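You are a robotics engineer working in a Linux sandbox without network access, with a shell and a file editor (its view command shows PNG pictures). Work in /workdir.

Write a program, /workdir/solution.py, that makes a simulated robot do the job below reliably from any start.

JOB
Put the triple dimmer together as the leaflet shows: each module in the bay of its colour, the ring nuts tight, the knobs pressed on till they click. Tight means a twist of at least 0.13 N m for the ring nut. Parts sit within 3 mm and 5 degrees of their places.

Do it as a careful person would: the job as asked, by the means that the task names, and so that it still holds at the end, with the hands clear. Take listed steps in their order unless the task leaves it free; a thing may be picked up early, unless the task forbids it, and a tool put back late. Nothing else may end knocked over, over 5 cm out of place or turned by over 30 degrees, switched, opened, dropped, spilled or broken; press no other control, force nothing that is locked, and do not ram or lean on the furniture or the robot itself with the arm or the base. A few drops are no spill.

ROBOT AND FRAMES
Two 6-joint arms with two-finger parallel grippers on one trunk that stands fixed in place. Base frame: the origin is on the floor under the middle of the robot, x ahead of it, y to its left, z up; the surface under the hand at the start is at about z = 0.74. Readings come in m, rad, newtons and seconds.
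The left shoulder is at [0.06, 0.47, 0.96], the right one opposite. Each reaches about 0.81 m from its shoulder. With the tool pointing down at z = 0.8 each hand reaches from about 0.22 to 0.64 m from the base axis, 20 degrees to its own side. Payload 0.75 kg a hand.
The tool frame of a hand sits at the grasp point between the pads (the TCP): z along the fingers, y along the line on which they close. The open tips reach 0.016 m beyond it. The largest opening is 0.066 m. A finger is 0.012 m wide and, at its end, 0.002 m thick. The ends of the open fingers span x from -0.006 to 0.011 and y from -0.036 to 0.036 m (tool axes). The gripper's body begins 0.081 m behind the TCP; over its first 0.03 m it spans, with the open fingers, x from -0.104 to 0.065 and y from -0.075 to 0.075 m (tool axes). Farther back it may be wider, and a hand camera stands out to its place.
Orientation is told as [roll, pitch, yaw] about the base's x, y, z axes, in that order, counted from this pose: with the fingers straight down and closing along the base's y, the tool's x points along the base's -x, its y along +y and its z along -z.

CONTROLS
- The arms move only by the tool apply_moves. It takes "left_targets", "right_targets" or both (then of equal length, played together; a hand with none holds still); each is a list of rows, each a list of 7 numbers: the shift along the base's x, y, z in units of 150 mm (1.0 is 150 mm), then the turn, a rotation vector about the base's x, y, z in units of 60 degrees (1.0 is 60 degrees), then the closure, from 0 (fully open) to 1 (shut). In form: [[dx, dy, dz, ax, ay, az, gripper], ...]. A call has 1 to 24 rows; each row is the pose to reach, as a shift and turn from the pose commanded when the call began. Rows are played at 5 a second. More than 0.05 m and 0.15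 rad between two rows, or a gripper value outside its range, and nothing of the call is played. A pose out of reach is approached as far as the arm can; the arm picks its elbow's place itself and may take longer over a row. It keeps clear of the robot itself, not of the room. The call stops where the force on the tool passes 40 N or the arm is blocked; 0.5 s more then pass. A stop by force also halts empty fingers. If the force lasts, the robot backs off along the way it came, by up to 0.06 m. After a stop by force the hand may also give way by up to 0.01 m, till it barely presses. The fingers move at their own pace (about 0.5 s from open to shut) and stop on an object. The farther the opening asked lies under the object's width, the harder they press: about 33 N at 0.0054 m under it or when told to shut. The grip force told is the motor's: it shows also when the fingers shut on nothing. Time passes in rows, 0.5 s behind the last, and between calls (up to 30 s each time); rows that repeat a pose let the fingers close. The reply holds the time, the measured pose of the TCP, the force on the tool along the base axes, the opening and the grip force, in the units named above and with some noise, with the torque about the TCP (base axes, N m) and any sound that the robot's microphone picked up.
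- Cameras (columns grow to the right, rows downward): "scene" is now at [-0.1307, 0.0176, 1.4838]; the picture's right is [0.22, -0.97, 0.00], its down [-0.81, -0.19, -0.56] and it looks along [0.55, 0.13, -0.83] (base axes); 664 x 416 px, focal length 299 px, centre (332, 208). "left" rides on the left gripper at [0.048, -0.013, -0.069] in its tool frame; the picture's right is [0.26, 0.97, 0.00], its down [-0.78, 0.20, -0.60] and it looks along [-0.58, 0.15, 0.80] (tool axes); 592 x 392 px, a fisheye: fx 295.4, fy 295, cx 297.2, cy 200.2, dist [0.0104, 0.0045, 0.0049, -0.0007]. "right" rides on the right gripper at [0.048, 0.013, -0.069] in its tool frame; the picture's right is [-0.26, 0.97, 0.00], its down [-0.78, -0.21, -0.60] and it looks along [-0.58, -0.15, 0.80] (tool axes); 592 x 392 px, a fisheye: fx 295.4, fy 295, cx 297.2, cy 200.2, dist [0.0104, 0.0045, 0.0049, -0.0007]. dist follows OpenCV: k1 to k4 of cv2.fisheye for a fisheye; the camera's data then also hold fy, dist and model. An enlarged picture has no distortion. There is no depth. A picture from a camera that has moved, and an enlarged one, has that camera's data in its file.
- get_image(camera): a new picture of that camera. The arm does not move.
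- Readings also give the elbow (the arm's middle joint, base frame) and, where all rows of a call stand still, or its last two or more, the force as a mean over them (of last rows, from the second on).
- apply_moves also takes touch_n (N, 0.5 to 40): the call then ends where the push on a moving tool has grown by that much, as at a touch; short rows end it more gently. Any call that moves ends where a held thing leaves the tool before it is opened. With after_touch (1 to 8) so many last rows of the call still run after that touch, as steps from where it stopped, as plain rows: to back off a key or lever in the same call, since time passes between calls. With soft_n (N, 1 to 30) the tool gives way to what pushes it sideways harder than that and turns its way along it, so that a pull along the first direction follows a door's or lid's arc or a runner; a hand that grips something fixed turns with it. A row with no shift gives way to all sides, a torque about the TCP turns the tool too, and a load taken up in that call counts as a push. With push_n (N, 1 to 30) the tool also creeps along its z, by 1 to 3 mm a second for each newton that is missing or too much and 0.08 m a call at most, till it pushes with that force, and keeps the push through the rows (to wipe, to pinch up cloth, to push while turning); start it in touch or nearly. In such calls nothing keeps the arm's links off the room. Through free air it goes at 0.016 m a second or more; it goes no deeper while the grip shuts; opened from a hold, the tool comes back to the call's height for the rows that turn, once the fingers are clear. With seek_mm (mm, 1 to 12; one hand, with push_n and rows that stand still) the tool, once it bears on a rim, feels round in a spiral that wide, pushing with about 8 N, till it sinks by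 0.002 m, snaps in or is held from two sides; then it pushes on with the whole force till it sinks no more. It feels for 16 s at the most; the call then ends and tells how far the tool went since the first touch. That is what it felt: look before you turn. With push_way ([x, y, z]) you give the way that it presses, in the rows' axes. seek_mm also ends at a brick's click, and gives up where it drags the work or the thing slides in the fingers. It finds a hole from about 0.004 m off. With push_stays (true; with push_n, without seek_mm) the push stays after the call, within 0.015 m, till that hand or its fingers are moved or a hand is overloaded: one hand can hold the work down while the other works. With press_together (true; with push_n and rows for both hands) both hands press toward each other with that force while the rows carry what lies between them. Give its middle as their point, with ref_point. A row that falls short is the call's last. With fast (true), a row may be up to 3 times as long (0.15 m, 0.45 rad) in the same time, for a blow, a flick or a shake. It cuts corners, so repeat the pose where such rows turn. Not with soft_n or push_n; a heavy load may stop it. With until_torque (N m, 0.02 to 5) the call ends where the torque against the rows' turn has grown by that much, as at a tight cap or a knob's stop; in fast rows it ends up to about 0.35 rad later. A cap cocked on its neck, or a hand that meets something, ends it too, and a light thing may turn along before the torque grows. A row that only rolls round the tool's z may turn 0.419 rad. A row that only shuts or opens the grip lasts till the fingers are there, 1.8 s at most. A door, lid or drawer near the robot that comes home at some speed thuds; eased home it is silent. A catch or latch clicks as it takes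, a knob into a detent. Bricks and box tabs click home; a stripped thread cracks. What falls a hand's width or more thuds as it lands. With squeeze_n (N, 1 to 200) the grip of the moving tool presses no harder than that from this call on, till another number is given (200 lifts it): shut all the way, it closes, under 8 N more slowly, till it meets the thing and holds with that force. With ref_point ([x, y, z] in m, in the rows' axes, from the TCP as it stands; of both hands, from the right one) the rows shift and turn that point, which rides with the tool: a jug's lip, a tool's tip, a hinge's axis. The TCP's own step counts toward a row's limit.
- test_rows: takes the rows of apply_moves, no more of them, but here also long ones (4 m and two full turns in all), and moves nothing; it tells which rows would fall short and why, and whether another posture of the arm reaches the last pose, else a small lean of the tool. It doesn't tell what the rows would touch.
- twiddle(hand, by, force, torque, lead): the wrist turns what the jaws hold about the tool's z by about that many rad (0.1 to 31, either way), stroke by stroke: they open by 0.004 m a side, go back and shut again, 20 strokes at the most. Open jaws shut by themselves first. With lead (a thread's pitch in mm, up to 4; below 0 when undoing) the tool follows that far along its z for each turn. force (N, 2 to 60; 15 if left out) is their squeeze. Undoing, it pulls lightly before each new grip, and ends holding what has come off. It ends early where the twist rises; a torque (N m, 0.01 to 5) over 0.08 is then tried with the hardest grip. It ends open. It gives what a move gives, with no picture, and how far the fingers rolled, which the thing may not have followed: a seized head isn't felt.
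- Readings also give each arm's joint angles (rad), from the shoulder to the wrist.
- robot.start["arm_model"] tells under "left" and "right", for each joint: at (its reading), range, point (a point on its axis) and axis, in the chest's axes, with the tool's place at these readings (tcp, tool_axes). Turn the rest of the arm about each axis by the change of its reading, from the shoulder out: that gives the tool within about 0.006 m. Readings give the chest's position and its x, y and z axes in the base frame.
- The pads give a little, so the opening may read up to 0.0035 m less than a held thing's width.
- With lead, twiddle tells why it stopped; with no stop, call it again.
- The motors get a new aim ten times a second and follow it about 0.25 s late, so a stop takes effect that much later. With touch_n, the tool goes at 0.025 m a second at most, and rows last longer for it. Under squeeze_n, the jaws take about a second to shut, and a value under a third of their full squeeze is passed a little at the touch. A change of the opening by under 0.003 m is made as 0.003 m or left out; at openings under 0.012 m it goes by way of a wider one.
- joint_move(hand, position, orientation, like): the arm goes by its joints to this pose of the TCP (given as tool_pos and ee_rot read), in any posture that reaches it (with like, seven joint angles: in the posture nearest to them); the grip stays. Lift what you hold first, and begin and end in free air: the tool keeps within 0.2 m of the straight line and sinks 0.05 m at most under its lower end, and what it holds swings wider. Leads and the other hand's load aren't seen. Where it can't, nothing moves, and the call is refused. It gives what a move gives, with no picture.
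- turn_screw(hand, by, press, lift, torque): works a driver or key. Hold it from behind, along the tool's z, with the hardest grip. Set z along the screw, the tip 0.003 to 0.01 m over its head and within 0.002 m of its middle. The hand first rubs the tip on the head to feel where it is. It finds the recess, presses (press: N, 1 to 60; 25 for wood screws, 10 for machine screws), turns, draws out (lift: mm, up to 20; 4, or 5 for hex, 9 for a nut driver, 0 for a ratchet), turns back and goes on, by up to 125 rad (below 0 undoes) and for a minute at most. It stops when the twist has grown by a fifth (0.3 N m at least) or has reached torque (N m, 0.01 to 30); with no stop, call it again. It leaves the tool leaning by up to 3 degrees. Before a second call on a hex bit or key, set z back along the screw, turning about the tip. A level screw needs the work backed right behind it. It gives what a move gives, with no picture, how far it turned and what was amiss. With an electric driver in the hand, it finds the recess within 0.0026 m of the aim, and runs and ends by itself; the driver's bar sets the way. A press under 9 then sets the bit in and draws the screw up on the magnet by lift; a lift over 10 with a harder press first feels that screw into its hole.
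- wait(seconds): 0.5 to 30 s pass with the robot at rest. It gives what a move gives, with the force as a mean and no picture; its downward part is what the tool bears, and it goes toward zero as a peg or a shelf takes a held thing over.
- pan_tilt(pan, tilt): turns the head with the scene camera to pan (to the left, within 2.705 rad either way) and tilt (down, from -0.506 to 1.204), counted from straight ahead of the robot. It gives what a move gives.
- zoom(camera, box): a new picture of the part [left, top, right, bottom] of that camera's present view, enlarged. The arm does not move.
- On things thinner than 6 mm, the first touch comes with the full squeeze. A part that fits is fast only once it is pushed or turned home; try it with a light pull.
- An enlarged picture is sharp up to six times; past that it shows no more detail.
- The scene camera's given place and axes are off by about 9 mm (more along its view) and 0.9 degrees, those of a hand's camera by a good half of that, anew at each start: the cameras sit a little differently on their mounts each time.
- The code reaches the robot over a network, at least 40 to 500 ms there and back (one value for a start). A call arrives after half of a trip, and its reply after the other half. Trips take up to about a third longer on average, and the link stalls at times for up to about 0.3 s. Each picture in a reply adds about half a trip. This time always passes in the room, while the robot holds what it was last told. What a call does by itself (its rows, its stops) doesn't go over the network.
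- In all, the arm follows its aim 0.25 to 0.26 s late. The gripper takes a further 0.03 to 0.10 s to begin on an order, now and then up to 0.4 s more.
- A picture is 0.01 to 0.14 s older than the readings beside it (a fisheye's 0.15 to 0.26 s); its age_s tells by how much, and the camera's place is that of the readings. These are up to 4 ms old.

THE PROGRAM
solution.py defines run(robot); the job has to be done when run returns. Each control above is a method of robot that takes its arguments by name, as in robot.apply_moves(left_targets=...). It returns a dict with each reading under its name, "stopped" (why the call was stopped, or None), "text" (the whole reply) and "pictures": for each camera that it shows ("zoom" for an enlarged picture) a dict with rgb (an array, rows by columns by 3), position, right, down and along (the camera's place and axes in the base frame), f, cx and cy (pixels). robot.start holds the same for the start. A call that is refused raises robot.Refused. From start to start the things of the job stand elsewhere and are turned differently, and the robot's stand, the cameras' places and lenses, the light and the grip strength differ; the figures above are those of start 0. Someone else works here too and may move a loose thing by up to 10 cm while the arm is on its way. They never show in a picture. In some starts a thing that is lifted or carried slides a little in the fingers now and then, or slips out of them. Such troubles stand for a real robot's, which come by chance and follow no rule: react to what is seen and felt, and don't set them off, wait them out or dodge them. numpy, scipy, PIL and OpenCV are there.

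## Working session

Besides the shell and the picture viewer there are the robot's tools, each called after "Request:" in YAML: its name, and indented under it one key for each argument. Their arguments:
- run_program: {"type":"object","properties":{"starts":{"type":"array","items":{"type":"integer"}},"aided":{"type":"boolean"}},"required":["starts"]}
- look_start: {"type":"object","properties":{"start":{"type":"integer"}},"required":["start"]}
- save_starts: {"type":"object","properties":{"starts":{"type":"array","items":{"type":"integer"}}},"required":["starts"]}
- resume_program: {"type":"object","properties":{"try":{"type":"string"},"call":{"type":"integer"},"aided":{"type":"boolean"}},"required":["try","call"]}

Start 0 reads:
time_s: 0.0
left_tool_pos: [0.3332, 0.2524, 1.0603]
left_ee_rot: [0.009, 0.01, 0.0]
left_contact_force: [1.0, -0.1, 0.2]
left_torque: [-0.03, 0.01, -0.03]
left_grip_width: 0.0659
left_gripper_force: 0.0
left_joint angles: [0.672, -0.024, 0.0, 1.6, 0.0, 1.581, 0.67]
left_elbow: [0.101, 0.4372, 1.2611]
right_tool_pos: [0.343, -0.0811, 1.012]
right_ee_rot: [-0.014, 0.009, 0.004]
right_contact_force: [-0.9, 0.4, -0.3]
right_torque: [0.0, -0.02, 0.02]
right_grip_width: 0.0659
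right_gripper_force: 0.0
right_joint angles: [0.942, 0.452, 0.0, 1.093, 0.0, 1.614, 0.937]
right_elbow: [0.1691, -0.3211, 1.2041]
chest position: [0.0001, 0.0001, 0.9601]
chest axes: [[1.0, 0.0, 0.0], [0.0, 1.0, 0.0], [0.0, 0.0, 1.0]]
head pan, tilt: [0.227, 0.977]
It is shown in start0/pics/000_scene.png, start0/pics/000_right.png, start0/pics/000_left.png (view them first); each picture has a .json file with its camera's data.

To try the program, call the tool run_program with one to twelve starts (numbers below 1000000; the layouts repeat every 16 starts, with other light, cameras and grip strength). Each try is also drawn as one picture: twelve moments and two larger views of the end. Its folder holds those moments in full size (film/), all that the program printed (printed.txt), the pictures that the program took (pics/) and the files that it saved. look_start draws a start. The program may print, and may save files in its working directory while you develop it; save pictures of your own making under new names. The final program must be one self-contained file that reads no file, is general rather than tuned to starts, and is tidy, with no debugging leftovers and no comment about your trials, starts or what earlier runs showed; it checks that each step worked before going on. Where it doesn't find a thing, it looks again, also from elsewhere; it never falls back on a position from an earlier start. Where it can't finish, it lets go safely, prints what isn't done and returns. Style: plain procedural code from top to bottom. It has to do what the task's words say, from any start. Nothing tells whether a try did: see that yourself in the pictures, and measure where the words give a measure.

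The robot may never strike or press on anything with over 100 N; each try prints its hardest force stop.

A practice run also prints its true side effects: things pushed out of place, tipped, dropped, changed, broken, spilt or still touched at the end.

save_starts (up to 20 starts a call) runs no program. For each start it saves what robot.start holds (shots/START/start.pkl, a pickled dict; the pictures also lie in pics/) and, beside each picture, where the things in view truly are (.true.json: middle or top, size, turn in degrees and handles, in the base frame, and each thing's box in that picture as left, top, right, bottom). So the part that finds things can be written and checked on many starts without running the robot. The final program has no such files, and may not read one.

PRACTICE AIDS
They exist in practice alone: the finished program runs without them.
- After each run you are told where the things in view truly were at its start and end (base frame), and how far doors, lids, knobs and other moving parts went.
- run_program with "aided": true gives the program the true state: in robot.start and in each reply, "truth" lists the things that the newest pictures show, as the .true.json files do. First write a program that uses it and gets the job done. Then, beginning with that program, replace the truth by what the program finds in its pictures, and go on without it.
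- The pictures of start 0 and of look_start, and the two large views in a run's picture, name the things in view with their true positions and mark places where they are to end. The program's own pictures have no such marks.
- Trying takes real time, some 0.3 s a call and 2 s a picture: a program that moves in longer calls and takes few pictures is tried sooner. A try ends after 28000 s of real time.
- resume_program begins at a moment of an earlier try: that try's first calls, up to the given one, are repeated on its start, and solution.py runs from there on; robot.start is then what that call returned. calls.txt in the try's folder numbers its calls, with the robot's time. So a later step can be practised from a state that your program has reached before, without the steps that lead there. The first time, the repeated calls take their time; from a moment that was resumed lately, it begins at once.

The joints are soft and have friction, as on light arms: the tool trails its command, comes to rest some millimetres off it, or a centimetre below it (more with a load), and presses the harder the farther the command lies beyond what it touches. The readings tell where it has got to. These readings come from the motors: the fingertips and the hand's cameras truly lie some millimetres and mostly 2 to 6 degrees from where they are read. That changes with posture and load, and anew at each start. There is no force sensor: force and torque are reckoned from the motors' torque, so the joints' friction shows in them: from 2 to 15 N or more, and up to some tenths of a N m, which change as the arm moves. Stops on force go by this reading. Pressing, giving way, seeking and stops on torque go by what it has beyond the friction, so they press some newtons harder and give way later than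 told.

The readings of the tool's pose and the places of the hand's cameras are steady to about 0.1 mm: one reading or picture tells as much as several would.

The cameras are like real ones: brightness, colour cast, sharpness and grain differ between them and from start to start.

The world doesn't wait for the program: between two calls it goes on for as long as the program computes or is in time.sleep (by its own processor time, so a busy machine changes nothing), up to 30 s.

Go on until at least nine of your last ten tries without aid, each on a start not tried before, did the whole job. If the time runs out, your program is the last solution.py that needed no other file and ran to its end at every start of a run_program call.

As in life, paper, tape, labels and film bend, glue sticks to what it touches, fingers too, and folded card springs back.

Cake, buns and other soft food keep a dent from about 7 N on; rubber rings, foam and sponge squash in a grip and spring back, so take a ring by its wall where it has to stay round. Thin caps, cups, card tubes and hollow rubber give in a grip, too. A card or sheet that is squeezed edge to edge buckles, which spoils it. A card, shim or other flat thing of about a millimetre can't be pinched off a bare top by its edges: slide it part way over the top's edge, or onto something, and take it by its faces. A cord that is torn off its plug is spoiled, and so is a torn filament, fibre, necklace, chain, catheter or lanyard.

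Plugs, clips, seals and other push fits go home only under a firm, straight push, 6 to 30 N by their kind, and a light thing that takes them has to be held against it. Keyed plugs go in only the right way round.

```bash
cd /workdir; ls -laR . | head -50; cat start0/pics/*.json; nproc; free -g; python3 -c "import cv2, scipy, numpy; print(cv2.__version__, scipy.__version__, numpy.__version__)"
```

```text
.:
total 16
drwxr-xr-x  4 agent agent 4096 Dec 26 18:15 .
drwxr-xr-x 22 root  root  4096 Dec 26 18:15 ..
drwxr-xr-x  2 agent agent 4096 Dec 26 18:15 pics
drwxr-xr-x  3 agent agent 4096 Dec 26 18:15 start0

./pics:
total 8
drwxr-xr-x 2 agent agent 4096 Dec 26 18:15 .
drwxr-xr-x 4 agent agent 4096 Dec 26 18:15 ..

./start0:
total 12
drwxr-xr-x 3 agent agent 4096 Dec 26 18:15 .
drwxr-xr-x 4 agent agent 4096 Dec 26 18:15 ..
drwxr-xr-x 2 agent agent 4096 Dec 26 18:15 pics

./start0/pics:
total 1068
drwxr-xr-x 2 agent agent   4096 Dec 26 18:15 .
drwxr-xr-x 3 agent agent   4096 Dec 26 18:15 ..
-rw-r--r-- 1 agent agent    274 Jan  1  1970 000_left.json
-rw-r--r-- 1 agent agent 290797 Jan  1  1970 000_left.png
-rw-r--r-- 1 agent agent    277 Jan  1  1970 000_right.json
-rw-r--r-- 1 agent agent 346571 Jan  1  1970 000_right.png
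-rw-r--r-- 1 agent agent    198 Jan  1  1970 000_scene.json
-rw-r--r-- 1 agent agent 433566 Jan  1  1970 000_scene.png
{"position": [0.2853, 0.2382, 1.1293], "right": [-0.2557, 0.9667, 0.0134], "down": [0.7829, 0.1989, 0.5895], "along": [0.5672, 0.1612, -0.8076], "f": 295.4, "cx": 297.2, "cy": 200.2, "fy": 295.0, "dist": [0.0104, 0.0045, 0.0049, -0.0007], "model": "fisheye", "age_s": 0.198}{"position": [0.2955, -0.0674, 1.0813], "right": [0.2513, 0.9678, -0.0144], "down": [0.7825, -0.1945, 0.5914], "along": [0.5696, -0.1599, -0.8062], "f": 295.4, "cx": 297.2, "cy": 200.2, "fy": 295.0, "dist": [0.0104, 0.0045, 0.0049, -0.0007], "model": "fisheye", "age_s": 0.211}{"position": [-0.1307, 0.0176, 1.4838], "right": [0.2248, -0.9744, 0.0], "down": [-0.8076, -0.1863, -0.5595], "along": [0.5452, 0.1258, -0.8288], "f": 299.0, "cx": 332.0, "cy": 208.0, "age_s": 0.03}2
               total        used        free      shared  buff/cache   available
Mem:               3           0           3           0           0           3
Swap:              0           0           0
4.12.0 1.16.1 2.3.5
```

View /workdir/start0/pics/000_scene.png

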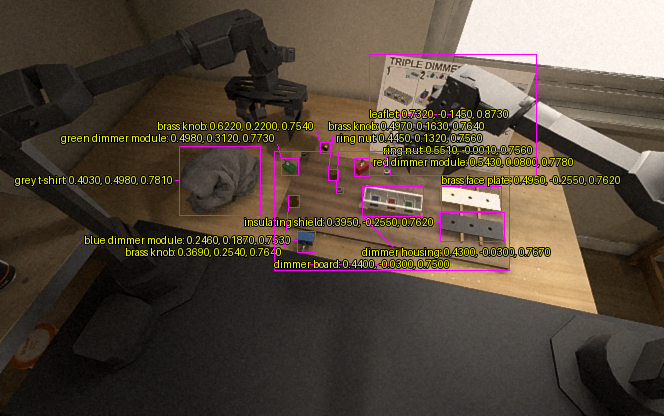

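View /workdir/start0/pics/000_right.png

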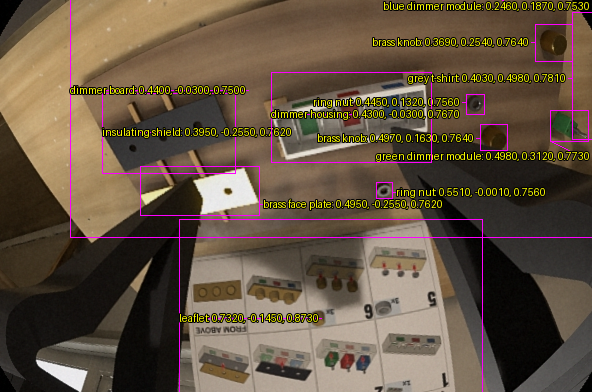

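View /workdir/start0/pics/000_left.png

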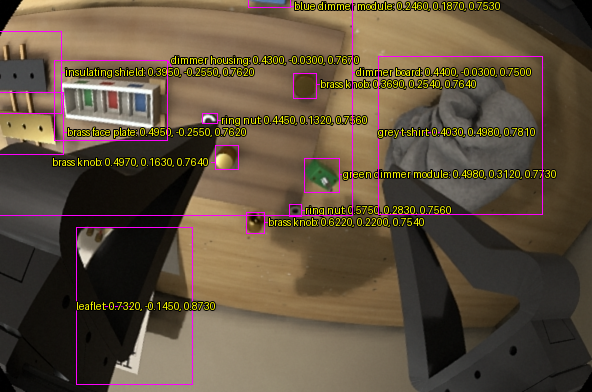

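Request:
save_starts:
  starts: [0,1,2,3,4,5,6,7,8,9,10,11,12,13,14,15]

```text
shots/0: start.pkl, pics/000_scene.true.json, pics/000_right.true.json, pics/000_left.true.json
shots/1: start.pkl, pics/000_scene.true.json, pics/000_right.true.json, pics/000_left.true.json
shots/2: start.pkl, pics/000_scene.true.json, pics/000_right.true.json, pics/000_left.true.json
shots/3: start.pkl, pics/000_scene.true.json, pics/000_right.true.json, pics/000_left.true.json
shots/4: start.pkl, pics/000_scene.true.json, pics/000_right.true.json, pics/000_left.true.json
shots/5: start.pkl, pics/000_scene.true.json, pics/000_right.true.json, pics/000_left.true.json
shots/6: start.pkl, pics/000_scene.true.json, pics/000_right.true.json, pics/000_left.true.json
shots/7: start.pkl, pics/000_scene.true.json, pics/000_right.true.json, pics/000_left.true.json
shots/8: start.pkl, pics/000_scene.true.json, pics/000_right.true.json, pics/000_left.true.json
shots/9: start.pkl, pics/000_scene.true.json, pics/000_right.true.json, pics/000_left.true.json
shots/10: start.pkl, pics/000_scene.true.json, pics/000_right.true.json, pics/000_left.true.json
shots/11: start.pkl, pics/000_scene.true.json, pics/000_right.true.json, pics/000_left.true.json
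shots/12: start.pkl, pics/000_scene.true.json, pics/000_right.true.json, pics/000_left.true.json
shots/13: start.pkl, pics/000_scene.true.json, pics/000_right.true.json, pics/000_left.true.json
shots/14: start.pkl, pics/000_scene.true.json, pics/000_right.true.json, pics/000_left.true.json
shots/15: start.pkl, pics/000_scene.true.json, pics/000_right.true.json, pics/000_left.true.json
```

```bash
cd /workdir; ls shots shots/0 shots/0/pics; cat shots/0/pics/000_scene.true.json; python3 -c "
import pickle
d=pickle.load(open('shots/0/start.pkl','rb'))
for k,v in d.items():
    if k!='pictures': print(k,':',v)
for k,v in d['pictures'].items(): print(k,{a:(b if a!='rgb' else b.shape) for a,b in v.items()})
"
```

```text
shots:
0
1
10
11
12
13
14
15
2
3
4
5
6
7
8
9

shots/0:
pics
start.pkl

shots/0/pics:
000_left.json
000_left.png
000_left.true.json
000_right.json
000_right.png
000_right.true.json
000_scene.json
000_scene.png
000_scene.true.json
{"time_s": 0.0, "things": [{"name": "blue dimmer module", "centre": [0.246, 0.187, 0.753], "size": [0.026, 0.044, 0.053], "yaw": 3.0, "tilt": 90, "foot_top_z": [0.74, 0.766], "box": [297, 231, 315, 252]}, {"name": "red dimmer module", "centre": [0.543, 0.08, 0.778], "size": [0.026, 0.044, 0.053], "yaw": -127.0, "tilt": 0, "foot_top_z": [0.752, 0.805], "box": [354, 158, 369, 176]}, {"name": "green dimmer module", "centre": [0.498, 0.312, 0.773], "size": [0.026, 0.044, 0.053], "yaw": -27.0, "tilt": 18, "foot_top_z": [0.739, 0.806], "box": [281, 158, 298, 175]}, {"name": "insulating shield", "centre": [0.395, -0.255, 0.762], "size": [0.168, 0.058, 0.003], "yaw": -90.0, "tilt": 0, "foot_top_z": [0.761, 0.764], "box": [440, 212, 504, 241]}, {"name": "brass face plate", "centre": [0.495, -0.255, 0.762], "size": [0.168, 0.058, 0.003], "yaw":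 -90.0, "tilt": 0, "foot_top_z": [0.761, 0.764], "box": [441, 186, 501, 211]}, {"name": "ring nut", "centre": [0.551, -0.001, 0.756], "size": [0.02, 0.019, 0.008], "yaw": -134.0, "tilt": 0, "foot_top_z": [0.752, 0.76], "box": [383, 169, 390, 175]}, {"name": "ring nut", "centre": [0.445, 0.132, 0.756], "size": [0.02, 0.019, 0.008], "yaw": -15.0, "tilt": 0, "foot_top_z": [0.752, 0.76], "box": [336, 187, 343, 193]}, {"name": "ring nut", "centre": [0.575, 0.283, 0.756], "size": [0.02, 0.019, 0.008], "yaw": -86.0, "tilt": 0, "foot_top_z": [0.752, 0.76]}, {"name": "brass knob", "centre": [0.497, 0.163, 0.764], "size": [0.03, 0.03, 0.024], "yaw": -170.0, "tilt": 0, "foot_top_z": [0.752, 0.776], "box": [328, 169, 338, 180]}, {"name": "brass knob", "centre": [0.622, 0.22, 0.754], "size": [0.03, 0.03, 0.024], "yaw": -90.0, "tilt": 92, "foot_top_z": [0.736, 0.773], "box": [320, 142, 330, 153]}, {"name": "brass knob", "centre": [0.369, 0.254, 0.764], "size": [0.03, 0.03, 0.024], "yaw": -150.0, "tilt": 0, "foot_top_z": [0.752, 0.776], "box": [288, 195, 299, 207]}, {"name": "dimmer housing", "centre": [0.43, -0.03, 0.767], "size": [0.168, 0.058, 0.03], "yaw": -90.0, "tilt": 0, "foot_top_z": [0.752, 0.782], "box": [362, 186, 423, 216]}, {"name": "dimmer board", "centre": [0.44, -0.03, 0.75], "size": [0.64, 0.3, 0.021], "yaw": -90.0, "tilt": 0, "foot_top_z": [0.74, 0.761], "box": [274, 151, 509, 270]}, {"name": "grey t-shirt", "centre": [0.403, 0.498, 0.781], "corners": [[0.28, 0.543, 0.745], [0.321, 0.423, 0.794], [0.522, 0.427, 0.755], [0.467, 0.626, 0.741]], "top_z": 0.861, "own_corners": [[0.534, 0.497, 0.743], [0.387, 0.474, 0.742], [0.5, 0.602, 0.741], [0.488, 0.431, 0.741]], "lies_open": 0.13, "neck": [0.273, 0.523, 0.747], "box": [179, 146, 260, 215]}, {"name": "leaflet", "centre":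 [0.732, -0.145, 0.873], "size": [0.42, 0.193, 0.265], "yaw": -92.0, "tilt": 0, "foot_top_z": [0.74, 1.005], "box": [369, 54, 536, 175]}]}stopped : None
text : time_s: 0.0
left_tool_pos: [0.3332, 0.2524, 1.0603]
left_ee_rot: [0.009, 0.01, 0.0]
left_contact_force: [1.0, -0.1, 0.2]
left_torque: [-0.03, 0.01, -0.03]
left_grip_width: 0.0659
left_gripper_force: 0.0
left_joint angles: [0.672, -0.024, 0.0, 1.6, 0.0, 1.581, 0.67]
left_elbow: [0.101, 0.4372, 1.2611]
right_tool_pos: [0.343, -0.0811, 1.012]
right_ee_rot: [-0.014, 0.009, 0.004]
right_contact_force: [-0.9, 0.4, -0.3]
right_torque: [0.0, -0.02, 0.02]
right_grip_width: 0.0659
right_gripper_force: 0.0
right_joint angles: [0.942, 0.452, 0.0, 1.093, 0.0, 1.614, 0.937]
right_elbow: [0.1691, -0.3211, 1.2041]
chest position: [0.0001, 0.0001, 0.9601]
chest axes: [[1.0, 0.0, 0.0], [0.0, 1.0, 0.0], [0.0, 0.0, 1.0]]
head pan, tilt: [0.227, 0.977]
time_s : 0.0
left_tool_pos : [0.3332, 0.2524, 1.0603]
left_ee_rot : [0.009, 0.01, 0.0]
left_contact_force : [1.0, -0.1, 0.2]
left_torque : [-0.03, 0.01, -0.03]
left_grip_width : 0.0659
left_gripper_force : 0.0
left_joint angles : [0.672, -0.024, 0.0, 1.6, 0.0, 1.581, 0.67]
left_elbow : [0.101, 0.4372, 1.2611]
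right_tool_pos : [0.343, -0.0811, 1.012]
right_ee_rot : [-0.014, 0.009, 0.004]
right_contact_force : [-0.9, 0.4, -0.3]
right_torque : [0.0, -0.02, 0.02]
right_grip_width : 0.0659
right_gripper_force : 0.0
right_joint angles : [0.942, 0.452, 0.0, 1.093, 0.0, 1.614, 0.937]
right_elbow : [0.1691, -0.3211, 1.2041]
chest position : [0.0001, 0.0001, 0.9601]
chest axes : [[1.0, 0.0, 0.0], [0.0, 1.0, 0.0], [0.0, 0.0, 1.0]]
head pan, tilt : [0.227, 0.977]
arm_model : {'left': {'at': [0.67265, -0.02426, 0.0, 1.59959, 0.00052, 1.58127, 0.6709], 'range': [[-3.05433, 3.05433], [-1.81514, 1.22173], [0.0, 0.0], [0.03491, 3.10669], [-3.05433, 3.05433], [-1.8326, 2.19911], [-3.05433, 3.05433]], 'point': [[0.06, 0.47, -0.048], [0.06, 0.47, 0.0], [0.06, 0.47, 0.0], [0.1009, 0.4375, 0.3014], [0.2573, 0.3129, 0.3004], [0.3355, 0.2506, 0.3], [0.3343, 0.2515, 0.1953]], 'axis': [[0.0, 0.0, -1.0], [0.623, 0.7822, 0.0], [0.0, 0.0, 0.0], [0.623, 0.7822, 0.0], [-0.7822, 0.623, 0.0046], [0.623, 0.7822, -0.0005], [0.012, -0.0089, 0.9999]], 'slides': [False, False, False, False, False, False, False], 'tcp': [0.3332, 0.2523, 0.1003], 'tool_axes': [[-0.9999, 0.0008, 0.0113], [0.0009, 1.0, 0.0089], [-0.0113, 0.0089, -0.9999]]}, 'right': {'at': [0.94178, 0.45152, 0.0, 1.09327, 0.00017, 1.61408, 0.93689], 'range': [[-3.05433, 3.05433], [-1.81514, 1.22173], [0.0, 0.0], [0.03491, 3.10669], [-3.05433, 3.05433], [-1.8326, 2.19911], [-3.05433, 3.05433]], 'point': [[0.06, -0.47, -0.0481], [0.06, -0.47, 0.0], [0.06, -0.47, 0.0], [0.1685, -0.3208, 0.244], [0.2861, -0.1591, 0.2492], [0.345, -0.0783, 0.2518], [0.3439, -0.0798, 0.147]], 'axis': [[0.0, 0.0, 1.0], [-0.8087, 0.5883, 0.0], [0.0, 0.0, 0.0], [-0.8087, 0.5883, 0.0], [0.5881, 0.8084, 0.026], [-0.8087, 0.5883, 0.0002], [-0.0103, -0.0138, -0.9999]], 'slides':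 [False, False, False, False, False, False, False], 'tcp': [0.343, -0.0811, 0.052], 'tool_axes': [[-0.9999, -0.004, 0.0095], [-0.0042, 0.9999, -0.0138], [-0.0095, -0.0138, -0.9999]]}}
scene {'position': array([-0.1307,  0.0176,  1.4838]), 'right': array([ 0.2248, -0.9744,  0.    ]), 'down': array([-0.8076, -0.1863, -0.5595]), 'along': array([ 0.5452,  0.1258, -0.8288]), 'f': 299.0, 'cx': 332.0, 'cy': 208.0, 'age_s': 0.03, 'rgb': (416, 664, 3)}
right {'position': array([ 0.2955, -0.0674,  1.0813]), 'right': array([ 0.2513,  0.9678, -0.0144]), 'down': array([ 0.7825, -0.1945,  0.5914]), 'along': array([ 0.5696, -0.1599, -0.8062]), 'f': 295.4, 'cx': 297.2, 'cy': 200.2, 'fy': 295.0, 'dist': array([ 0.0104,  0.0045,  0.0049, -0.0007]), 'model': 'fisheye', 'age_s': 0.211, 'rgb': (392, 592, 3)}
left {'position': array([0.2853, 0.2382, 1.1293]), 'right': array([-0.2557,  0.9667,  0.0134]), 'down': array([0.7829, 0.1989, 0.5895]), 'along': array([ 0.5672,  0.1612, -0.8076]), 'f': 295.4, 'cx': 297.2, 'cy': 200.2, 'fy': 295.0, 'dist': array([ 0.0104,  0.0045,  0.0049, -0.0007]), 'model': 'fisheye', 'age_s': 0.198, 'rgb': (392, 592, 3)}
```

```bash
cd /workdir; mkdir -p tmp; cat > tmp/sheet.py <<'E'
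import pickle,cv2,numpy as np,json
for g in range(4):
    ims=[]
    for s in range(4*g,4*g+4):
        d=pickle.load(open(f'shots/{s}/start.pkl','rb'))
        im=d['pictures']['scene']['rgb'][:,:,::-1].copy()
        im=cv2.resize(im[30:330,120:600],None,fx=2,fy=2,interpolation=cv2.INTER_CUBIC)
        cv2.putText(im,str(s),(10,30),0,1,(0,255,255),2)
        ims.append(im)
    cv2.imwrite(f'tmp/sheet{g}.png',np.vstack([np.hstack(ims[:2]),np.hstack(ims[2:])]))
for s in range(16):
    print('---',s)
    seen={}
    for c in ['scene','left','right']:
        for t in json.load(open(f'shots/{s}/pics/000_{c}.true.json'))['things']:
            seen[(t['name'],tuple(t['centre']))]=t
    for k in sorted(seen):
        t=seen[k]; print('  ',t['name'],t['centre'],t.get('size'),'yaw',t.get('yaw'),'tilt',t.get('tilt'),t.get('foot_top_z'))
E
python3 tmp/sheet.py > tmp/truth.txt; head -130 tmp/truth.txt
```

```text
--- 0
   blue dimmer module [0.246, 0.187, 0.753] [0.026, 0.044, 0.053] yaw 3.0 tilt 90 [0.74, 0.766]
   brass face plate [0.495, -0.255, 0.762] [0.168, 0.058, 0.003] yaw -90.0 tilt 0 [0.761, 0.764]
   brass knob [0.369, 0.254, 0.764] [0.03, 0.03, 0.024] yaw -150.0 tilt 0 [0.752, 0.776]
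   brass knob [0.497, 0.163, 0.764] [0.03, 0.03, 0.024] yaw -170.0 tilt 0 [0.752, 0.776]
   brass knob [0.622, 0.22, 0.754] [0.03, 0.03, 0.024] yaw -90.0 tilt 92 [0.736, 0.773]
   dimmer board [0.44, -0.03, 0.75] [0.64, 0.3, 0.021] yaw -90.0 tilt 0 [0.74, 0.761]
   dimmer housing [0.43, -0.03, 0.767] [0.168, 0.058, 0.03] yaw -90.0 tilt 0 [0.752, 0.782]
   green dimmer module [0.498, 0.312, 0.773] [0.026, 0.044, 0.053] yaw -27.0 tilt 18 [0.739, 0.806]
   grey t-shirt [0.403, 0.498, 0.781] None yaw None tilt None None
   insulating shield [0.395, -0.255, 0.762] [0.168, 0.058, 0.003] yaw -90.0 tilt 0 [0.761, 0.764]
   leaflet [0.732, -0.145, 0.873] [0.42, 0.193, 0.265] yaw -92.0 tilt 0 [0.74, 1.005]
   red dimmer module [0.543, 0.08, 0.778] [0.026, 0.044, 0.053] yaw -127.0 tilt 0 [0.752, 0.805]
   ring nut [0.445, 0.132, 0.756] [0.02, 0.019, 0.008] yaw -15.0 tilt 0 [0.752, 0.76]
   ring nut [0.551, -0.001, 0.756] [0.02, 0.019, 0.008] yaw -134.0 tilt 0 [0.752, 0.76]
   ring nut [0.575, 0.283, 0.756] [0.02, 0.019, 0.008] yaw -86.0 tilt 0 [0.752, 0.76]
--- 1
   blue dimmer module [0.611, 0.279, 0.773] [0.026, 0.044, 0.053] yaw -81.0 tilt 23 [0.74, 0.806]
   brass face plate [0.495, -0.205, 0.762] [0.168, 0.058, 0.003] yaw -90.0 tilt 0 [0.761, 0.764]
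   brass knob [0.306, -0.11, 0.764] [0.03, 0.03, 0.024] yaw 168.0 tilt 0 [0.752, 0.776]
   brass knob [0.445, 0.178, 0.764] [0.03, 0.03, 0.024] yaw -85.0 tilt 0 [0.752, 0.776]
   brass knob [0.584, 0.017, 0.764] [0.03, 0.03, 0.024] yaw 4.0 tilt 0 [0.752, 0.776]
   dimmer board [0.44, 0.02, 0.75] [0.64, 0.3, 0.021] yaw -90.0 tilt 0 [0.74, 0.761]
   dimmer housing [0.43, 0.02, 0.767] [0.168, 0.058, 0.03] yaw -90.0 tilt 0 [0.752, 0.782]
   green dimmer module [0.569, 0.101, 0.778] [0.026, 0.044, 0.053] yaw -131.0 tilt 0 [0.752, 0.805]
   insulating shield [0.395, -0.205, 0.762] [0.168, 0.058, 0.003] yaw -90.0 tilt 0 [0.761, 0.764]
   red dimmer module [0.391, 0.254, 0.778] [0.026, 0.044, 0.053] yaw -110.0 tilt 0 [0.752, 0.805]
   ring nut [0.373, 0.153, 0.756] [0.02, 0.019, 0.008] yaw -103.0 tilt 0 [0.752, 0.76]
   ring nut [0.563, 0.16, 0.756] [0.02, 0.019, 0.008] yaw 124.0 tilt 0 [0.752, 0.76]
   ring nut [0.575, 0.321, 0.756] [0.02, 0.019, 0.008] yaw -84.0 tilt 0 [0.752, 0.76]
--- 2
   blue dimmer module [0.613, 0.254, 0.778] [0.026, 0.044, 0.053] yaw 82.0 tilt 0 [0.752, 0.805]
   brass face plate [0.545, -0.205, 0.762] [0.168, 0.058, 0.003] yaw -90.0 tilt 0 [0.761, 0.764]
   brass knob [0.341, 0.23, 0.764] [0.03, 0.03, 0.024] yaw 29.0 tilt 0 [0.752, 0.776]
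   brass knob [0.398, 0.164, 0.764] [0.03, 0.03, 0.024] yaw 135.0 tilt 0 [0.752, 0.776]
   brass knob [0.5, 0.368, 0.754] [0.03, 0.03, 0.024] yaw -6.0 tilt 92 [0.736, 0.773]
   dimmer board [0.49, 0.02, 0.75] [0.64, 0.3, 0.021] yaw -90.0 tilt 0 [0.74, 0.761]
   dimmer housing [0.48, 0.02, 0.767] [0.168, 0.058, 0.03] yaw -90.0 tilt 0 [0.752, 0.782]
   green dimmer module [0.574, 0.071, 0.778] [0.026, 0.044, 0.053] yaw -50.0 tilt 0 [0.752, 0.805]
   grey t-shirt [0.453, 0.548, 0.781] None yaw None tilt None None
   insulating shield [0.445, -0.205, 0.762] [0.168, 0.058, 0.003] yaw -90.0 tilt 0 [0.761, 0.764]
   leaflet [0.784, 0.05, 0.873] [0.42, 0.193, 0.265] yaw -85.0 tilt 0 [0.74, 1.005]
   red dimmer module [0.506, 0.247, 0.778] [0.026, 0.044, 0.053] yaw -152.0 tilt 0 [0.752, 0.805]
   ring nut [0.377, 0.352, 0.75] [0.02, 0.019, 0.008] yaw -178.0 tilt 90 [0.737, 0.762]
   ring nut [0.452, 0.184, 0.756] [0.02, 0.019, 0.008] yaw 114.0 tilt 0 [0.752, 0.76]
   ring nut [0.543, -0.022, 0.756] [0.02, 0.019, 0.008] yaw 52.0 tilt 0 [0.752, 0.76]
--- 3
   blue dimmer module [0.308, 0.093, 0.778] [0.026, 0.044, 0.053] yaw 31.0 tilt 0 [0.752, 0.805]
   brass face plate [0.495, -0.255, 0.762] [0.168, 0.058, 0.003] yaw -90.0 tilt 0 [0.761, 0.764]
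   brass knob [0.309, 0.354, 0.752] [0.03, 0.03, 0.024] yaw -41.0 tilt 180 [0.74, 0.764]
   brass knob [0.545, 0.159, 0.764] [0.03, 0.03, 0.024] yaw -92.0 tilt 0 [0.752, 0.776]
   brass knob [0.549, 0.074, 0.764] [0.03, 0.03, 0.024] yaw -174.0 tilt 0 [0.752, 0.776]
   dimmer board [0.44, -0.03, 0.75] [0.64, 0.3, 0.021] yaw -90.0 tilt 0 [0.74, 0.761]
   dimmer housing [0.43, -0.03, 0.767] [0.168, 0.058, 0.03] yaw -90.0 tilt 0 [0.752, 0.782]
   green dimmer module [0.514, 0.332, 0.753] [0.026, 0.044, 0.053] yaw -178.0 tilt 90 [0.74, 0.766]
   grey t-shirt [0.403, 0.498, 0.781] None yaw None tilt None None
   insulating shield [0.395, -0.255, 0.762] [0.168, 0.058, 0.003] yaw -90.0 tilt 0 [0.761, 0.764]
   leaflet [0.737, 0.042, 0.873] [0.42, 0.193, 0.265] yaw -97.0 tilt 0 [0.74, 1.005]
   red dimmer module [0.462, 0.087, 0.778] [0.026, 0.044, 0.053] yaw -86.0 tilt 0 [0.752, 0.805]
   ring nut [0.573, 0.115, 0.756] [0.02, 0.019, 0.008] yaw 95.0 tilt 0 [0.752, 0.76]
   ring nut [0.574, 0.234, 0.756] [0.02, 0.019, 0.008] yaw -170.0 tilt 0 [0.752, 0.76]
   ring nut [0.578, 0.013, 0.756] [0.02, 0.019, 0.008] yaw -163.0 tilt 0 [0.752, 0.76]
--- 4
   blue dimmer module [0.368, 0.137, 0.778] [0.026, 0.044, 0.053] yaw 69.0 tilt 0 [0.752, 0.805]
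   brass face plate [0.495, -0.255, 0.762] [0.168, 0.058, 0.003] yaw -90.0 tilt 0 [0.761, 0.764]
   brass knob [0.305, 0.141, 0.764] [0.03, 0.03, 0.024] yaw 95.0 tilt 0 [0.752, 0.776]
   brass knob [0.312, 0.235, 0.764] [0.03, 0.03, 0.024] yaw -81.0 tilt 0 [0.752, 0.776]
   brass knob [0.526, 0.036, 0.764] [0.03, 0.03, 0.024] yaw -149.0 tilt 0 [0.752, 0.776]
   dimmer board [0.44, -0.03, 0.75] [0.64, 0.3, 0.021] yaw -90.0 tilt 0 [0.74, 0.761]
   dimmer housing [0.43, -0.03, 0.767] [0.168, 0.058, 0.03] yaw -90.0 tilt 0 [0.752, 0.782]
   green dimmer module [0.544, 0.268, 0.778] [0.026, 0.044, 0.053] yaw -77.0 tilt 0 [0.752, 0.805]
   grey t-shirt [0.402, 0.498, 0.781] None yaw None tilt None None
   insulating shield [0.395, -0.255, 0.762] [0.168, 0.058, 0.003] yaw -90.0 tilt 0 [0.761, 0.764]
   leaflet [0.736, 0.053, 0.873] [0.42, 0.193, 0.265] yaw -96.0 tilt 0 [0.74, 1.005]
   red dimmer module [0.462, 0.12, 0.778] [0.026, 0.044, 0.053] yaw -17.0 tilt 0 [0.752, 0.805]
   ring nut [0.309, 0.299, 0.75] [0.02, 0.019, 0.008] yaw 165.0 tilt 42 [0.738, 0.761]
   ring nut [0.458, 0.284, 0.756] [0.02, 0.019, 0.008] yaw -102.0 tilt 0 [0.752, 0.76]
   ring nut [0.464, 0.216, 0.756] [0.02, 0.019, 0.008] yaw -164.0 tilt 0 [0.752, 0.76]
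--- 5
   blue dimmer module [0.313, 0.186, 0.778] [0.026, 0.044, 0.053] yaw -63.0 tilt 0 [0.752, 0.805]
   brass face plate [0.495, -0.255, 0.762] [0.168, 0.058, 0.003] yaw -90.0 tilt 0 [0.761, 0.764]
   brass knob [0.264, 0.117, 0.754] [0.03, 0.03, 0.024] yaw 89.0 tilt 92 [0.736, 0.773]
   brass knob [0.436, 0.173, 0.764] [0.03, 0.03, 0.024] yaw -93.0 tilt 0 [0.752, 0.776]
   brass knob [0.566, 0.004, 0.764] [0.03, 0.03, 0.024] yaw 5.0 tilt 0 [0.752, 0.776]
   dimmer board [0.44, -0.03, 0.75] [0.64, 0.3, 0.021] yaw -90.0 tilt 0 [0.74, 0.761]
   dimmer housing [0.43, -0.03, 0.767] [0.168, 0.058, 0.03] yaw -90.0 tilt 0 [0.752, 0.782]
   green dimmer module [0.575, 0.252, 0.778] [0.026, 0.044, 0.053] yaw -19.0 tilt 0 [0.752, 0.805]
   grey t-shirt [0.402, 0.498, 0.781] None yaw None tilt None None
   insulating shield [0.395, -0.255, 0.762] [0.168, 0.058, 0.003] yaw -90.0 tilt 0 [0.761, 0.764]
   red dimmer module [0.554, -0.067, 0.778] [0.026, 0.044, 0.053] yaw -9.0 tilt 0 [0.752, 0.805]
   ring nut [0.479, 0.154, 0.756] [0.02, 0.019, 0.008] yaw -46.0 tilt 0 [0.752, 0.76]
   ring nut [0.551, 0.149, 0.756] [0.02, 0.019, 0.008] yaw 77.0 tilt 0 [0.752, 0.76]
   ring nut [0.562, 0.067, 0.756] [0.02, 0.019, 0.008] yaw -144.0 tilt 0 [0.752, 0.76]
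--- 6
   blue dimmer module [0.644, 0.201, 0.778] [0.026, 0.044, 0.053] yaw 178.0 tilt 0 [0.752, 0.805]
   brass face plate [0.595, -0.205, 0.762] [0.168, 0.058, 0.003] yaw -90.0 tilt 0 [0.761, 0.764]
   brass knob [0.362, 0.236, 0.754] [0.03, 0.03, 0.024] yaw -86.0 tilt 92 [0.736, 0.773]
   brass knob [0.512, 0.159, 0.764] [0.03, 0.03, 0.024] yaw 175.0 tilt 0 [0.752, 0.776]
   brass knob [0.581, 0.266, 0.764] [0.03, 0.03, 0.024] yaw 4.0 tilt 0 [0.752, 0.776]
   dimmer board [0.54, 0.02, 0.75] [0.64, 0.3, 0.021] yaw -90.0 tilt 0 [0.74, 0.761]
   dimmer housing [0.53, 0.02, 0.767] [0.168, 0.058, 0.03] yaw -90.0 tilt 0 [0.752, 0.782]
   green dimmer module [0.581, 0.388, 0.753] [0.026, 0.044, 0.053] yaw 2.0 tilt 90 [0.74, 0.766]
   grey t-shirt [0.503, 0.548, 0.781] None yaw None tilt None None
   insulating shield [0.495, -0.205, 0.762] [0.168, 0.058, 0.003] yaw -90.0 tilt 0 [0.761, 0.764]
   red dimmer module [0.676, 0.064, 0.778] [0.026, 0.044, 0.053] yaw -174.0 tilt 0 [0.752, 0.805]
   ring nut [0.512, 0.2, 0.756] [0.02, 0.019, 0.008] yaw 172.0 tilt 0 [0.752, 0.76]
--- 7
   blue dimmer module [0.505, 0.029, 0.778] [0.026, 0.044, 0.053] yaw 64.0 tilt 0 [0.752, 0.805]
   brass face plate [0.495, -0.255, 0.762] [0.168, 0.058, 0.003] yaw -90.0 tilt 0 [0.761, 0.764]
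   brass knob [0.508, 0.196, 0.764] [0.03, 0.03, 0.024] yaw 75.0 tilt 0 [0.752, 0.776]
   brass knob [0.517, -0.05, 0.764] [0.03, 0.03, 0.024] yaw -58.0 tilt 0 [0.752, 0.776]
   brass knob [0.56, 0.09, 0.764] [0.03, 0.03, 0.024] yaw -82.0 tilt 0 [0.752, 0.776]
   dimmer board [0.44, -0.03, 0.75] [0.64, 0.3, 0.021] yaw -90.0 tilt 0 [0.74, 0.761]
   dimmer housing [0.43, -0.03, 0.767] [0.168, 0.058, 0.03] yaw -90.0 tilt 0 [0.752, 0.782]
   green dimmer module [0.313, 0.129, 0.778] [0.026, 0.044, 0.053] yaw 48.0 tilt 0 [0.752, 0.805]
   grey t-shirt [0.403, 0.498, 0.781] None yaw None tilt None None
   insulating shield [0.395, -0.255, 0.762] [0.168, 0.058, 0.003] yaw -90.0 tilt 0 [0.761, 0.764]
   leaflet [0.743, 0.072, 0.873] [0.42, 0.193, 0.265] yaw -79.0 tilt 0 [0.74, 1.005]
   red dimmer module [0.421, 0.091, 0.778] [0.026, 0.044, 0.053] yaw -102.0 tilt 0 [0.752, 0.805]
   ring nut [0.327, 0.216, 0.756] [0.02, 0.019, 0.008] yaw 160.0 tilt 0 [0.752, 0.76]
   ring nut [0.367, 0.253, 0.756] [0.02, 0.019, 0.008] yaw -164.0 tilt 0 [0.752, 0.76]
--- 8
   blue dimmer module [0.655, 0.156, 0.778] [0.026, 0.044, 0.053] yaw 100.0 tilt 0 [0.752, 0.805]
   brass face plate [0.595, -0.255, 0.762] [0.168, 0.058, 0.003] yaw -90.0 tilt 0 [0.761, 0.764]
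   brass knob [0.433, 0.139, 0.764] [0.03, 0.03, 0.024] yaw -69.0 tilt 0 [0.752, 0.776]
   brass knob [0.504, 0.19, 0.764] [0.03, 0.03, 0.024] yaw 69.0 tilt 0 [0.752, 0.776]
   brass knob [0.518, 0.254, 0.764] [0.03, 0.03, 0.024] yaw -65.0 tilt 0 [0.752, 0.776]
   dimmer board [0.54, -0.03, 0.75] [0.64, 0.3, 0.021] yaw -90.0 tilt 0 [0.74, 0.761]
   dimmer housing [0.53, -0.03, 0.767] [0.168, 0.058, 0.03] yaw -90.0 tilt 0 [0.752, 0.782]
   green dimmer module [0.572, 0.276, 0.778] [0.026, 0.044, 0.053] yaw 178.0 tilt 0 [0.752, 0.805]
```

View /workdir/tmp/sheet0.png

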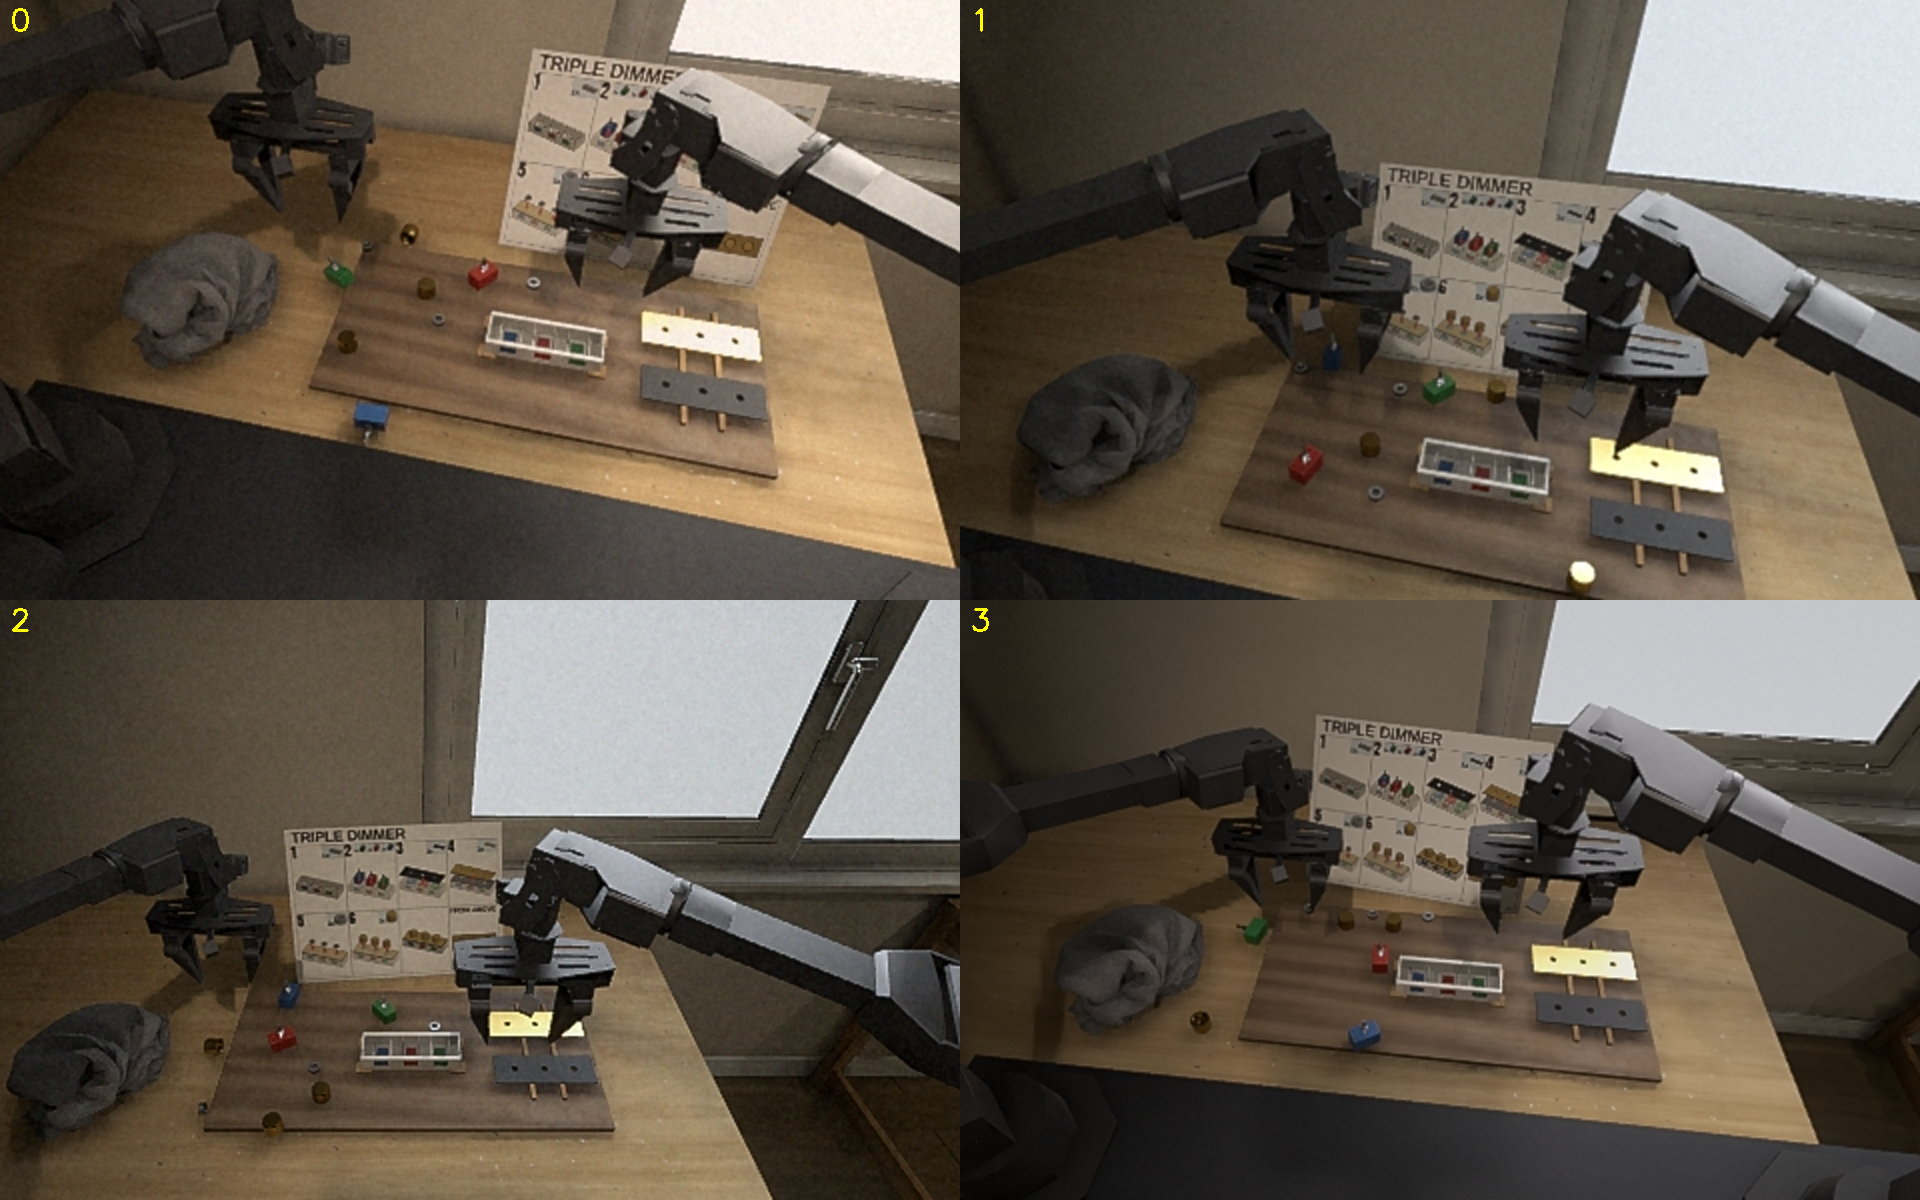

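```bash
cd /workdir; grep -E "^---|board|tilt [1-9]" tmp/truth.txt | cut -c1-120; echo; awk '/^---/{if(s!="")print s,n,k,m; s=$2;n=0;k=0;m=0} /ring nut/{n++} /knob/{k++} /module/{m++} END{print s,n,k,m}' tmp/truth.txt; grep -vE "module|knob|nut|board|housing|shield|plate|shirt|leaflet|---" tmp/truth.txt; grep leaflet tmp/truth.txt; grep housing tmp/truth.txt
```

```text
--- 0
   blue dimmer module [0.246, 0.187, 0.753] [0.026, 0.044, 0.053] yaw 3.0 tilt 90 [0.74, 0.766]
   brass knob [0.622, 0.22, 0.754] [0.03, 0.03, 0.024] yaw -90.0 tilt 92 [0.736, 0.773]
   dimmer board [0.44, -0.03, 0.75] [0.64, 0.3, 0.021] yaw -90.0 tilt 0 [0.74, 0.761]
   green dimmer module [0.498, 0.312, 0.773] [0.026, 0.044, 0.053] yaw -27.0 tilt 18 [0.739, 0.806]
--- 1
   blue dimmer module [0.611, 0.279, 0.773] [0.026, 0.044, 0.053] yaw -81.0 tilt 23 [0.74, 0.806]
   dimmer board [0.44, 0.02, 0.75] [0.64, 0.3, 0.021] yaw -90.0 tilt 0 [0.74, 0.761]
--- 2
   brass knob [0.5, 0.368, 0.754] [0.03, 0.03, 0.024] yaw -6.0 tilt 92 [0.736, 0.773]
   dimmer board [0.49, 0.02, 0.75] [0.64, 0.3, 0.021] yaw -90.0 tilt 0 [0.74, 0.761]
   ring nut [0.377, 0.352, 0.75] [0.02, 0.019, 0.008] yaw -178.0 tilt 90 [0.737, 0.762]
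--- 3
   brass knob [0.309, 0.354, 0.752] [0.03, 0.03, 0.024] yaw -41.0 tilt 180 [0.74, 0.764]
   dimmer board [0.44, -0.03, 0.75] [0.64, 0.3, 0.021] yaw -90.0 tilt 0 [0.74, 0.761]
   green dimmer module [0.514, 0.332, 0.753] [0.026, 0.044, 0.053] yaw -178.0 tilt 90 [0.74, 0.766]
--- 4
   dimmer board [0.44, -0.03, 0.75] [0.64, 0.3, 0.021] yaw -90.0 tilt 0 [0.74, 0.761]
   ring nut [0.309, 0.299, 0.75] [0.02, 0.019, 0.008] yaw 165.0 tilt 42 [0.738, 0.761]
--- 5
   brass knob [0.264, 0.117, 0.754] [0.03, 0.03, 0.024] yaw 89.0 tilt 92 [0.736, 0.773]
   dimmer board [0.44, -0.03, 0.75] [0.64, 0.3, 0.021] yaw -90.0 tilt 0 [0.74, 0.761]
--- 6
   brass knob [0.362, 0.236, 0.754] [0.03, 0.03, 0.024] yaw -86.0 tilt 92 [0.736, 0.773]
   dimmer board [0.54, 0.02, 0.75] [0.64, 0.3, 0.021] yaw -90.0 tilt 0 [0.74, 0.761]
   green dimmer module [0.581, 0.388, 0.753] [0.026, 0.044, 0.053] yaw 2.0 tilt 90 [0.74, 0.766]
--- 7
   dimmer board [0.44, -0.03, 0.75] [0.64, 0.3, 0.021] yaw -90.0 tilt 0 [0.74, 0.761]
--- 8
   dimmer board [0.54, -0.03, 0.75] [0.64, 0.3, 0.021] yaw -90.0 tilt 0 [0.74, 0.761]
--- 9
   dimmer board [0.44, -0.03, 0.75] [0.64, 0.3, 0.021] yaw -90.0 tilt 0 [0.74, 0.761]
   green dimmer module [0.453, 0.337, 0.753] [0.026, 0.044, 0.053] yaw -138.0 tilt 90 [0.74, 0.766]
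   ring nut [0.293, 0.299, 0.749] [0.02, 0.019, 0.008] yaw 122.0 tilt 44 [0.738, 0.761]
--- 10
   brass knob [0.61, 0.031, 0.754] [0.03, 0.03, 0.024] yaw 94.0 tilt 92 [0.736, 0.773]
   dimmer board [0.44, -0.03, 0.75] [0.64, 0.3, 0.021] yaw -90.0 tilt 0 [0.74, 0.761]
   ring nut [0.487, 0.297, 0.75] [0.02, 0.019, 0.008] yaw 117.0 tilt 51 [0.738, 0.762]
--- 11
   blue dimmer module [0.503, 0.338, 0.753] [0.026, 0.044, 0.053] yaw 162.0 tilt 90 [0.74, 0.766]
   dimmer board [0.44, -0.03, 0.75] [0.64, 0.3, 0.021] yaw -90.0 tilt 0 [0.74, 0.761]
   green dimmer module [0.549, 0.311, 0.773] [0.026, 0.044, 0.053] yaw -12.0 tilt 23 [0.74, 0.806]
--- 12
   blue dimmer module [0.238, 0.209, 0.753] [0.026, 0.044, 0.053] yaw -18.0 tilt 90 [0.74, 0.766]
   dimmer board [0.44, -0.03, 0.75] [0.64, 0.3, 0.021] yaw -90.0 tilt 0 [0.74, 0.761]
   green dimmer module [0.235, 0.278, 0.753] [0.026, 0.044, 0.053] yaw 86.0 tilt 90 [0.74, 0.766]
   ring nut [0.581, 0.299, 0.749] [0.02, 0.019, 0.008] yaw 25.0 tilt 42 [0.737, 0.761]
--- 13
   dimmer board [0.39, 0.02, 0.75] [0.64, 0.3, 0.021] yaw -90.0 tilt 0 [0.74, 0.761]
   red dimmer module [0.537, 0.383, 0.753] [0.026, 0.044, 0.053] yaw 166.0 tilt 90 [0.74, 0.766]
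--- 14
   dimmer board [0.44, -0.03, 0.75] [0.64, 0.3, 0.021] yaw -90.0 tilt 0 [0.74, 0.761]
--- 15
   dimmer board [0.44, -0.03, 0.75] [0.64, 0.3, 0.021] yaw -90.0 tilt 0 [0.74, 0.761]
   green dimmer module [0.29, 0.34, 0.753] [0.026, 0.044, 0.053] yaw -145.0 tilt 90 [0.74, 0.766]

0 3 3 3
1 3 3 3
2 3 3 3
3 3 3 3
4 3 3 3
5 3 3 3
6 1 3 3
7 2 3 3
8 3 3 3
9 3 3 3
10 3 3 3
11 3 3 3
12 3 3 3
13 1 3 3
14 3 3 3
15 3 3 3
   leaflet [0.732, -0.145, 0.873] [0.42, 0.193, 0.265] yaw -92.0 tilt 0 [0.74, 1.005]
   leaflet [0.784, 0.05, 0.873] [0.42, 0.193, 0.265] yaw -85.0 tilt 0 [0.74, 1.005]
   leaflet [0.737, 0.042, 0.873] [0.42, 0.193, 0.265] yaw -97.0 tilt 0 [0.74, 1.005]
   leaflet [0.736, 0.053, 0.873] [0.42, 0.193, 0.265] yaw -96.0 tilt 0 [0.74, 1.005]
   leaflet [0.743, 0.072, 0.873] [0.42, 0.193, 0.265] yaw -79.0 tilt 0 [0.74, 1.005]
   leaflet [0.746, -0.07, 0.873] [0.42, 0.193, 0.265] yaw -81.0 tilt 0 [0.74, 1.005]
   leaflet [0.741, -0.001, 0.873] [0.42, 0.193, 0.265] yaw -89.0 tilt 0 [0.74, 1.005]
   leaflet [0.744, -0.057, 0.873] [0.42, 0.193, 0.265] yaw -97.0 tilt 0 [0.74, 1.005]
   leaflet [0.696, -0.086, 0.873] [0.42, 0.193, 0.265] yaw -96.0 tilt 0 [0.74, 1.005]
   leaflet [0.742, 0.02, 0.873] [0.42, 0.193, 0.265] yaw -96.0 tilt 0 [0.74, 1.005]
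   leaflet [0.747, -0.028, 0.873] [0.42, 0.193, 0.265] yaw -88.0 tilt 0 [0.74, 1.005]
   dimmer housing [0.43, -0.03, 0.767] [0.168, 0.058, 0.03] yaw -90.0 tilt 0 [0.752, 0.782]
   dimmer housing [0.43, 0.02, 0.767] [0.168, 0.058, 0.03] yaw -90.0 tilt 0 [0.752, 0.782]
   dimmer housing [0.48, 0.02, 0.767] [0.168, 0.058, 0.03] yaw -90.0 tilt 0 [0.752, 0.782]
   dimmer housing [0.43, -0.03, 0.767] [0.168, 0.058, 0.03] yaw -90.0 tilt 0 [0.752, 0.782]
   dimmer housing [0.43, -0.03, 0.767] [0.168, 0.058, 0.03] yaw -90.0 tilt 0 [0.752, 0.782]
   dimmer housing [0.43, -0.03, 0.767] [0.168, 0.058, 0.03] yaw -90.0 tilt 0 [0.752, 0.782]
   dimmer housing [0.53, 0.02, 0.767] [0.168, 0.058, 0.03] yaw -90.0 tilt 0 [0.752, 0.782]
   dimmer housing [0.43, -0.03, 0.767] [0.168, 0.058, 0.03] yaw -90.0 tilt 0 [0.752, 0.782]
   dimmer housing [0.53, -0.03, 0.767] [0.168, 0.058, 0.03] yaw -90.0 tilt 0 [0.752, 0.782]
   dimmer housing [0.43, -0.03, 0.767] [0.168, 0.058, 0.03] yaw -90.0 tilt 0 [0.752, 0.782]
   dimmer housing [0.43, -0.03, 0.767] [0.168, 0.058, 0.03] yaw -90.0 tilt 0 [0.752, 0.782]
   dimmer housing [0.43, -0.03, 0.767] [0.168, 0.058, 0.03] yaw -90.0 tilt 0 [0.752, 0.782]
   dimmer housing [0.43, -0.03, 0.767] [0.168, 0.058, 0.03] yaw -90.0 tilt 0 [0.752, 0.782]
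   dimmer housing [0.38, 0.02, 0.767] [0.168, 0.058, 0.03] yaw -90.0 tilt 0 [0.752, 0.782]
   dimmer housing [0.43, -0.03, 0.767] [0.168, 0.058, 0.03] yaw -90.0 tilt 0 [0.752, 0.782]
   dimmer housing [0.43, -0.03, 0.767] [0.168, 0.058, 0.03] yaw -90.0 tilt 0 [0.752, 0.782]
```

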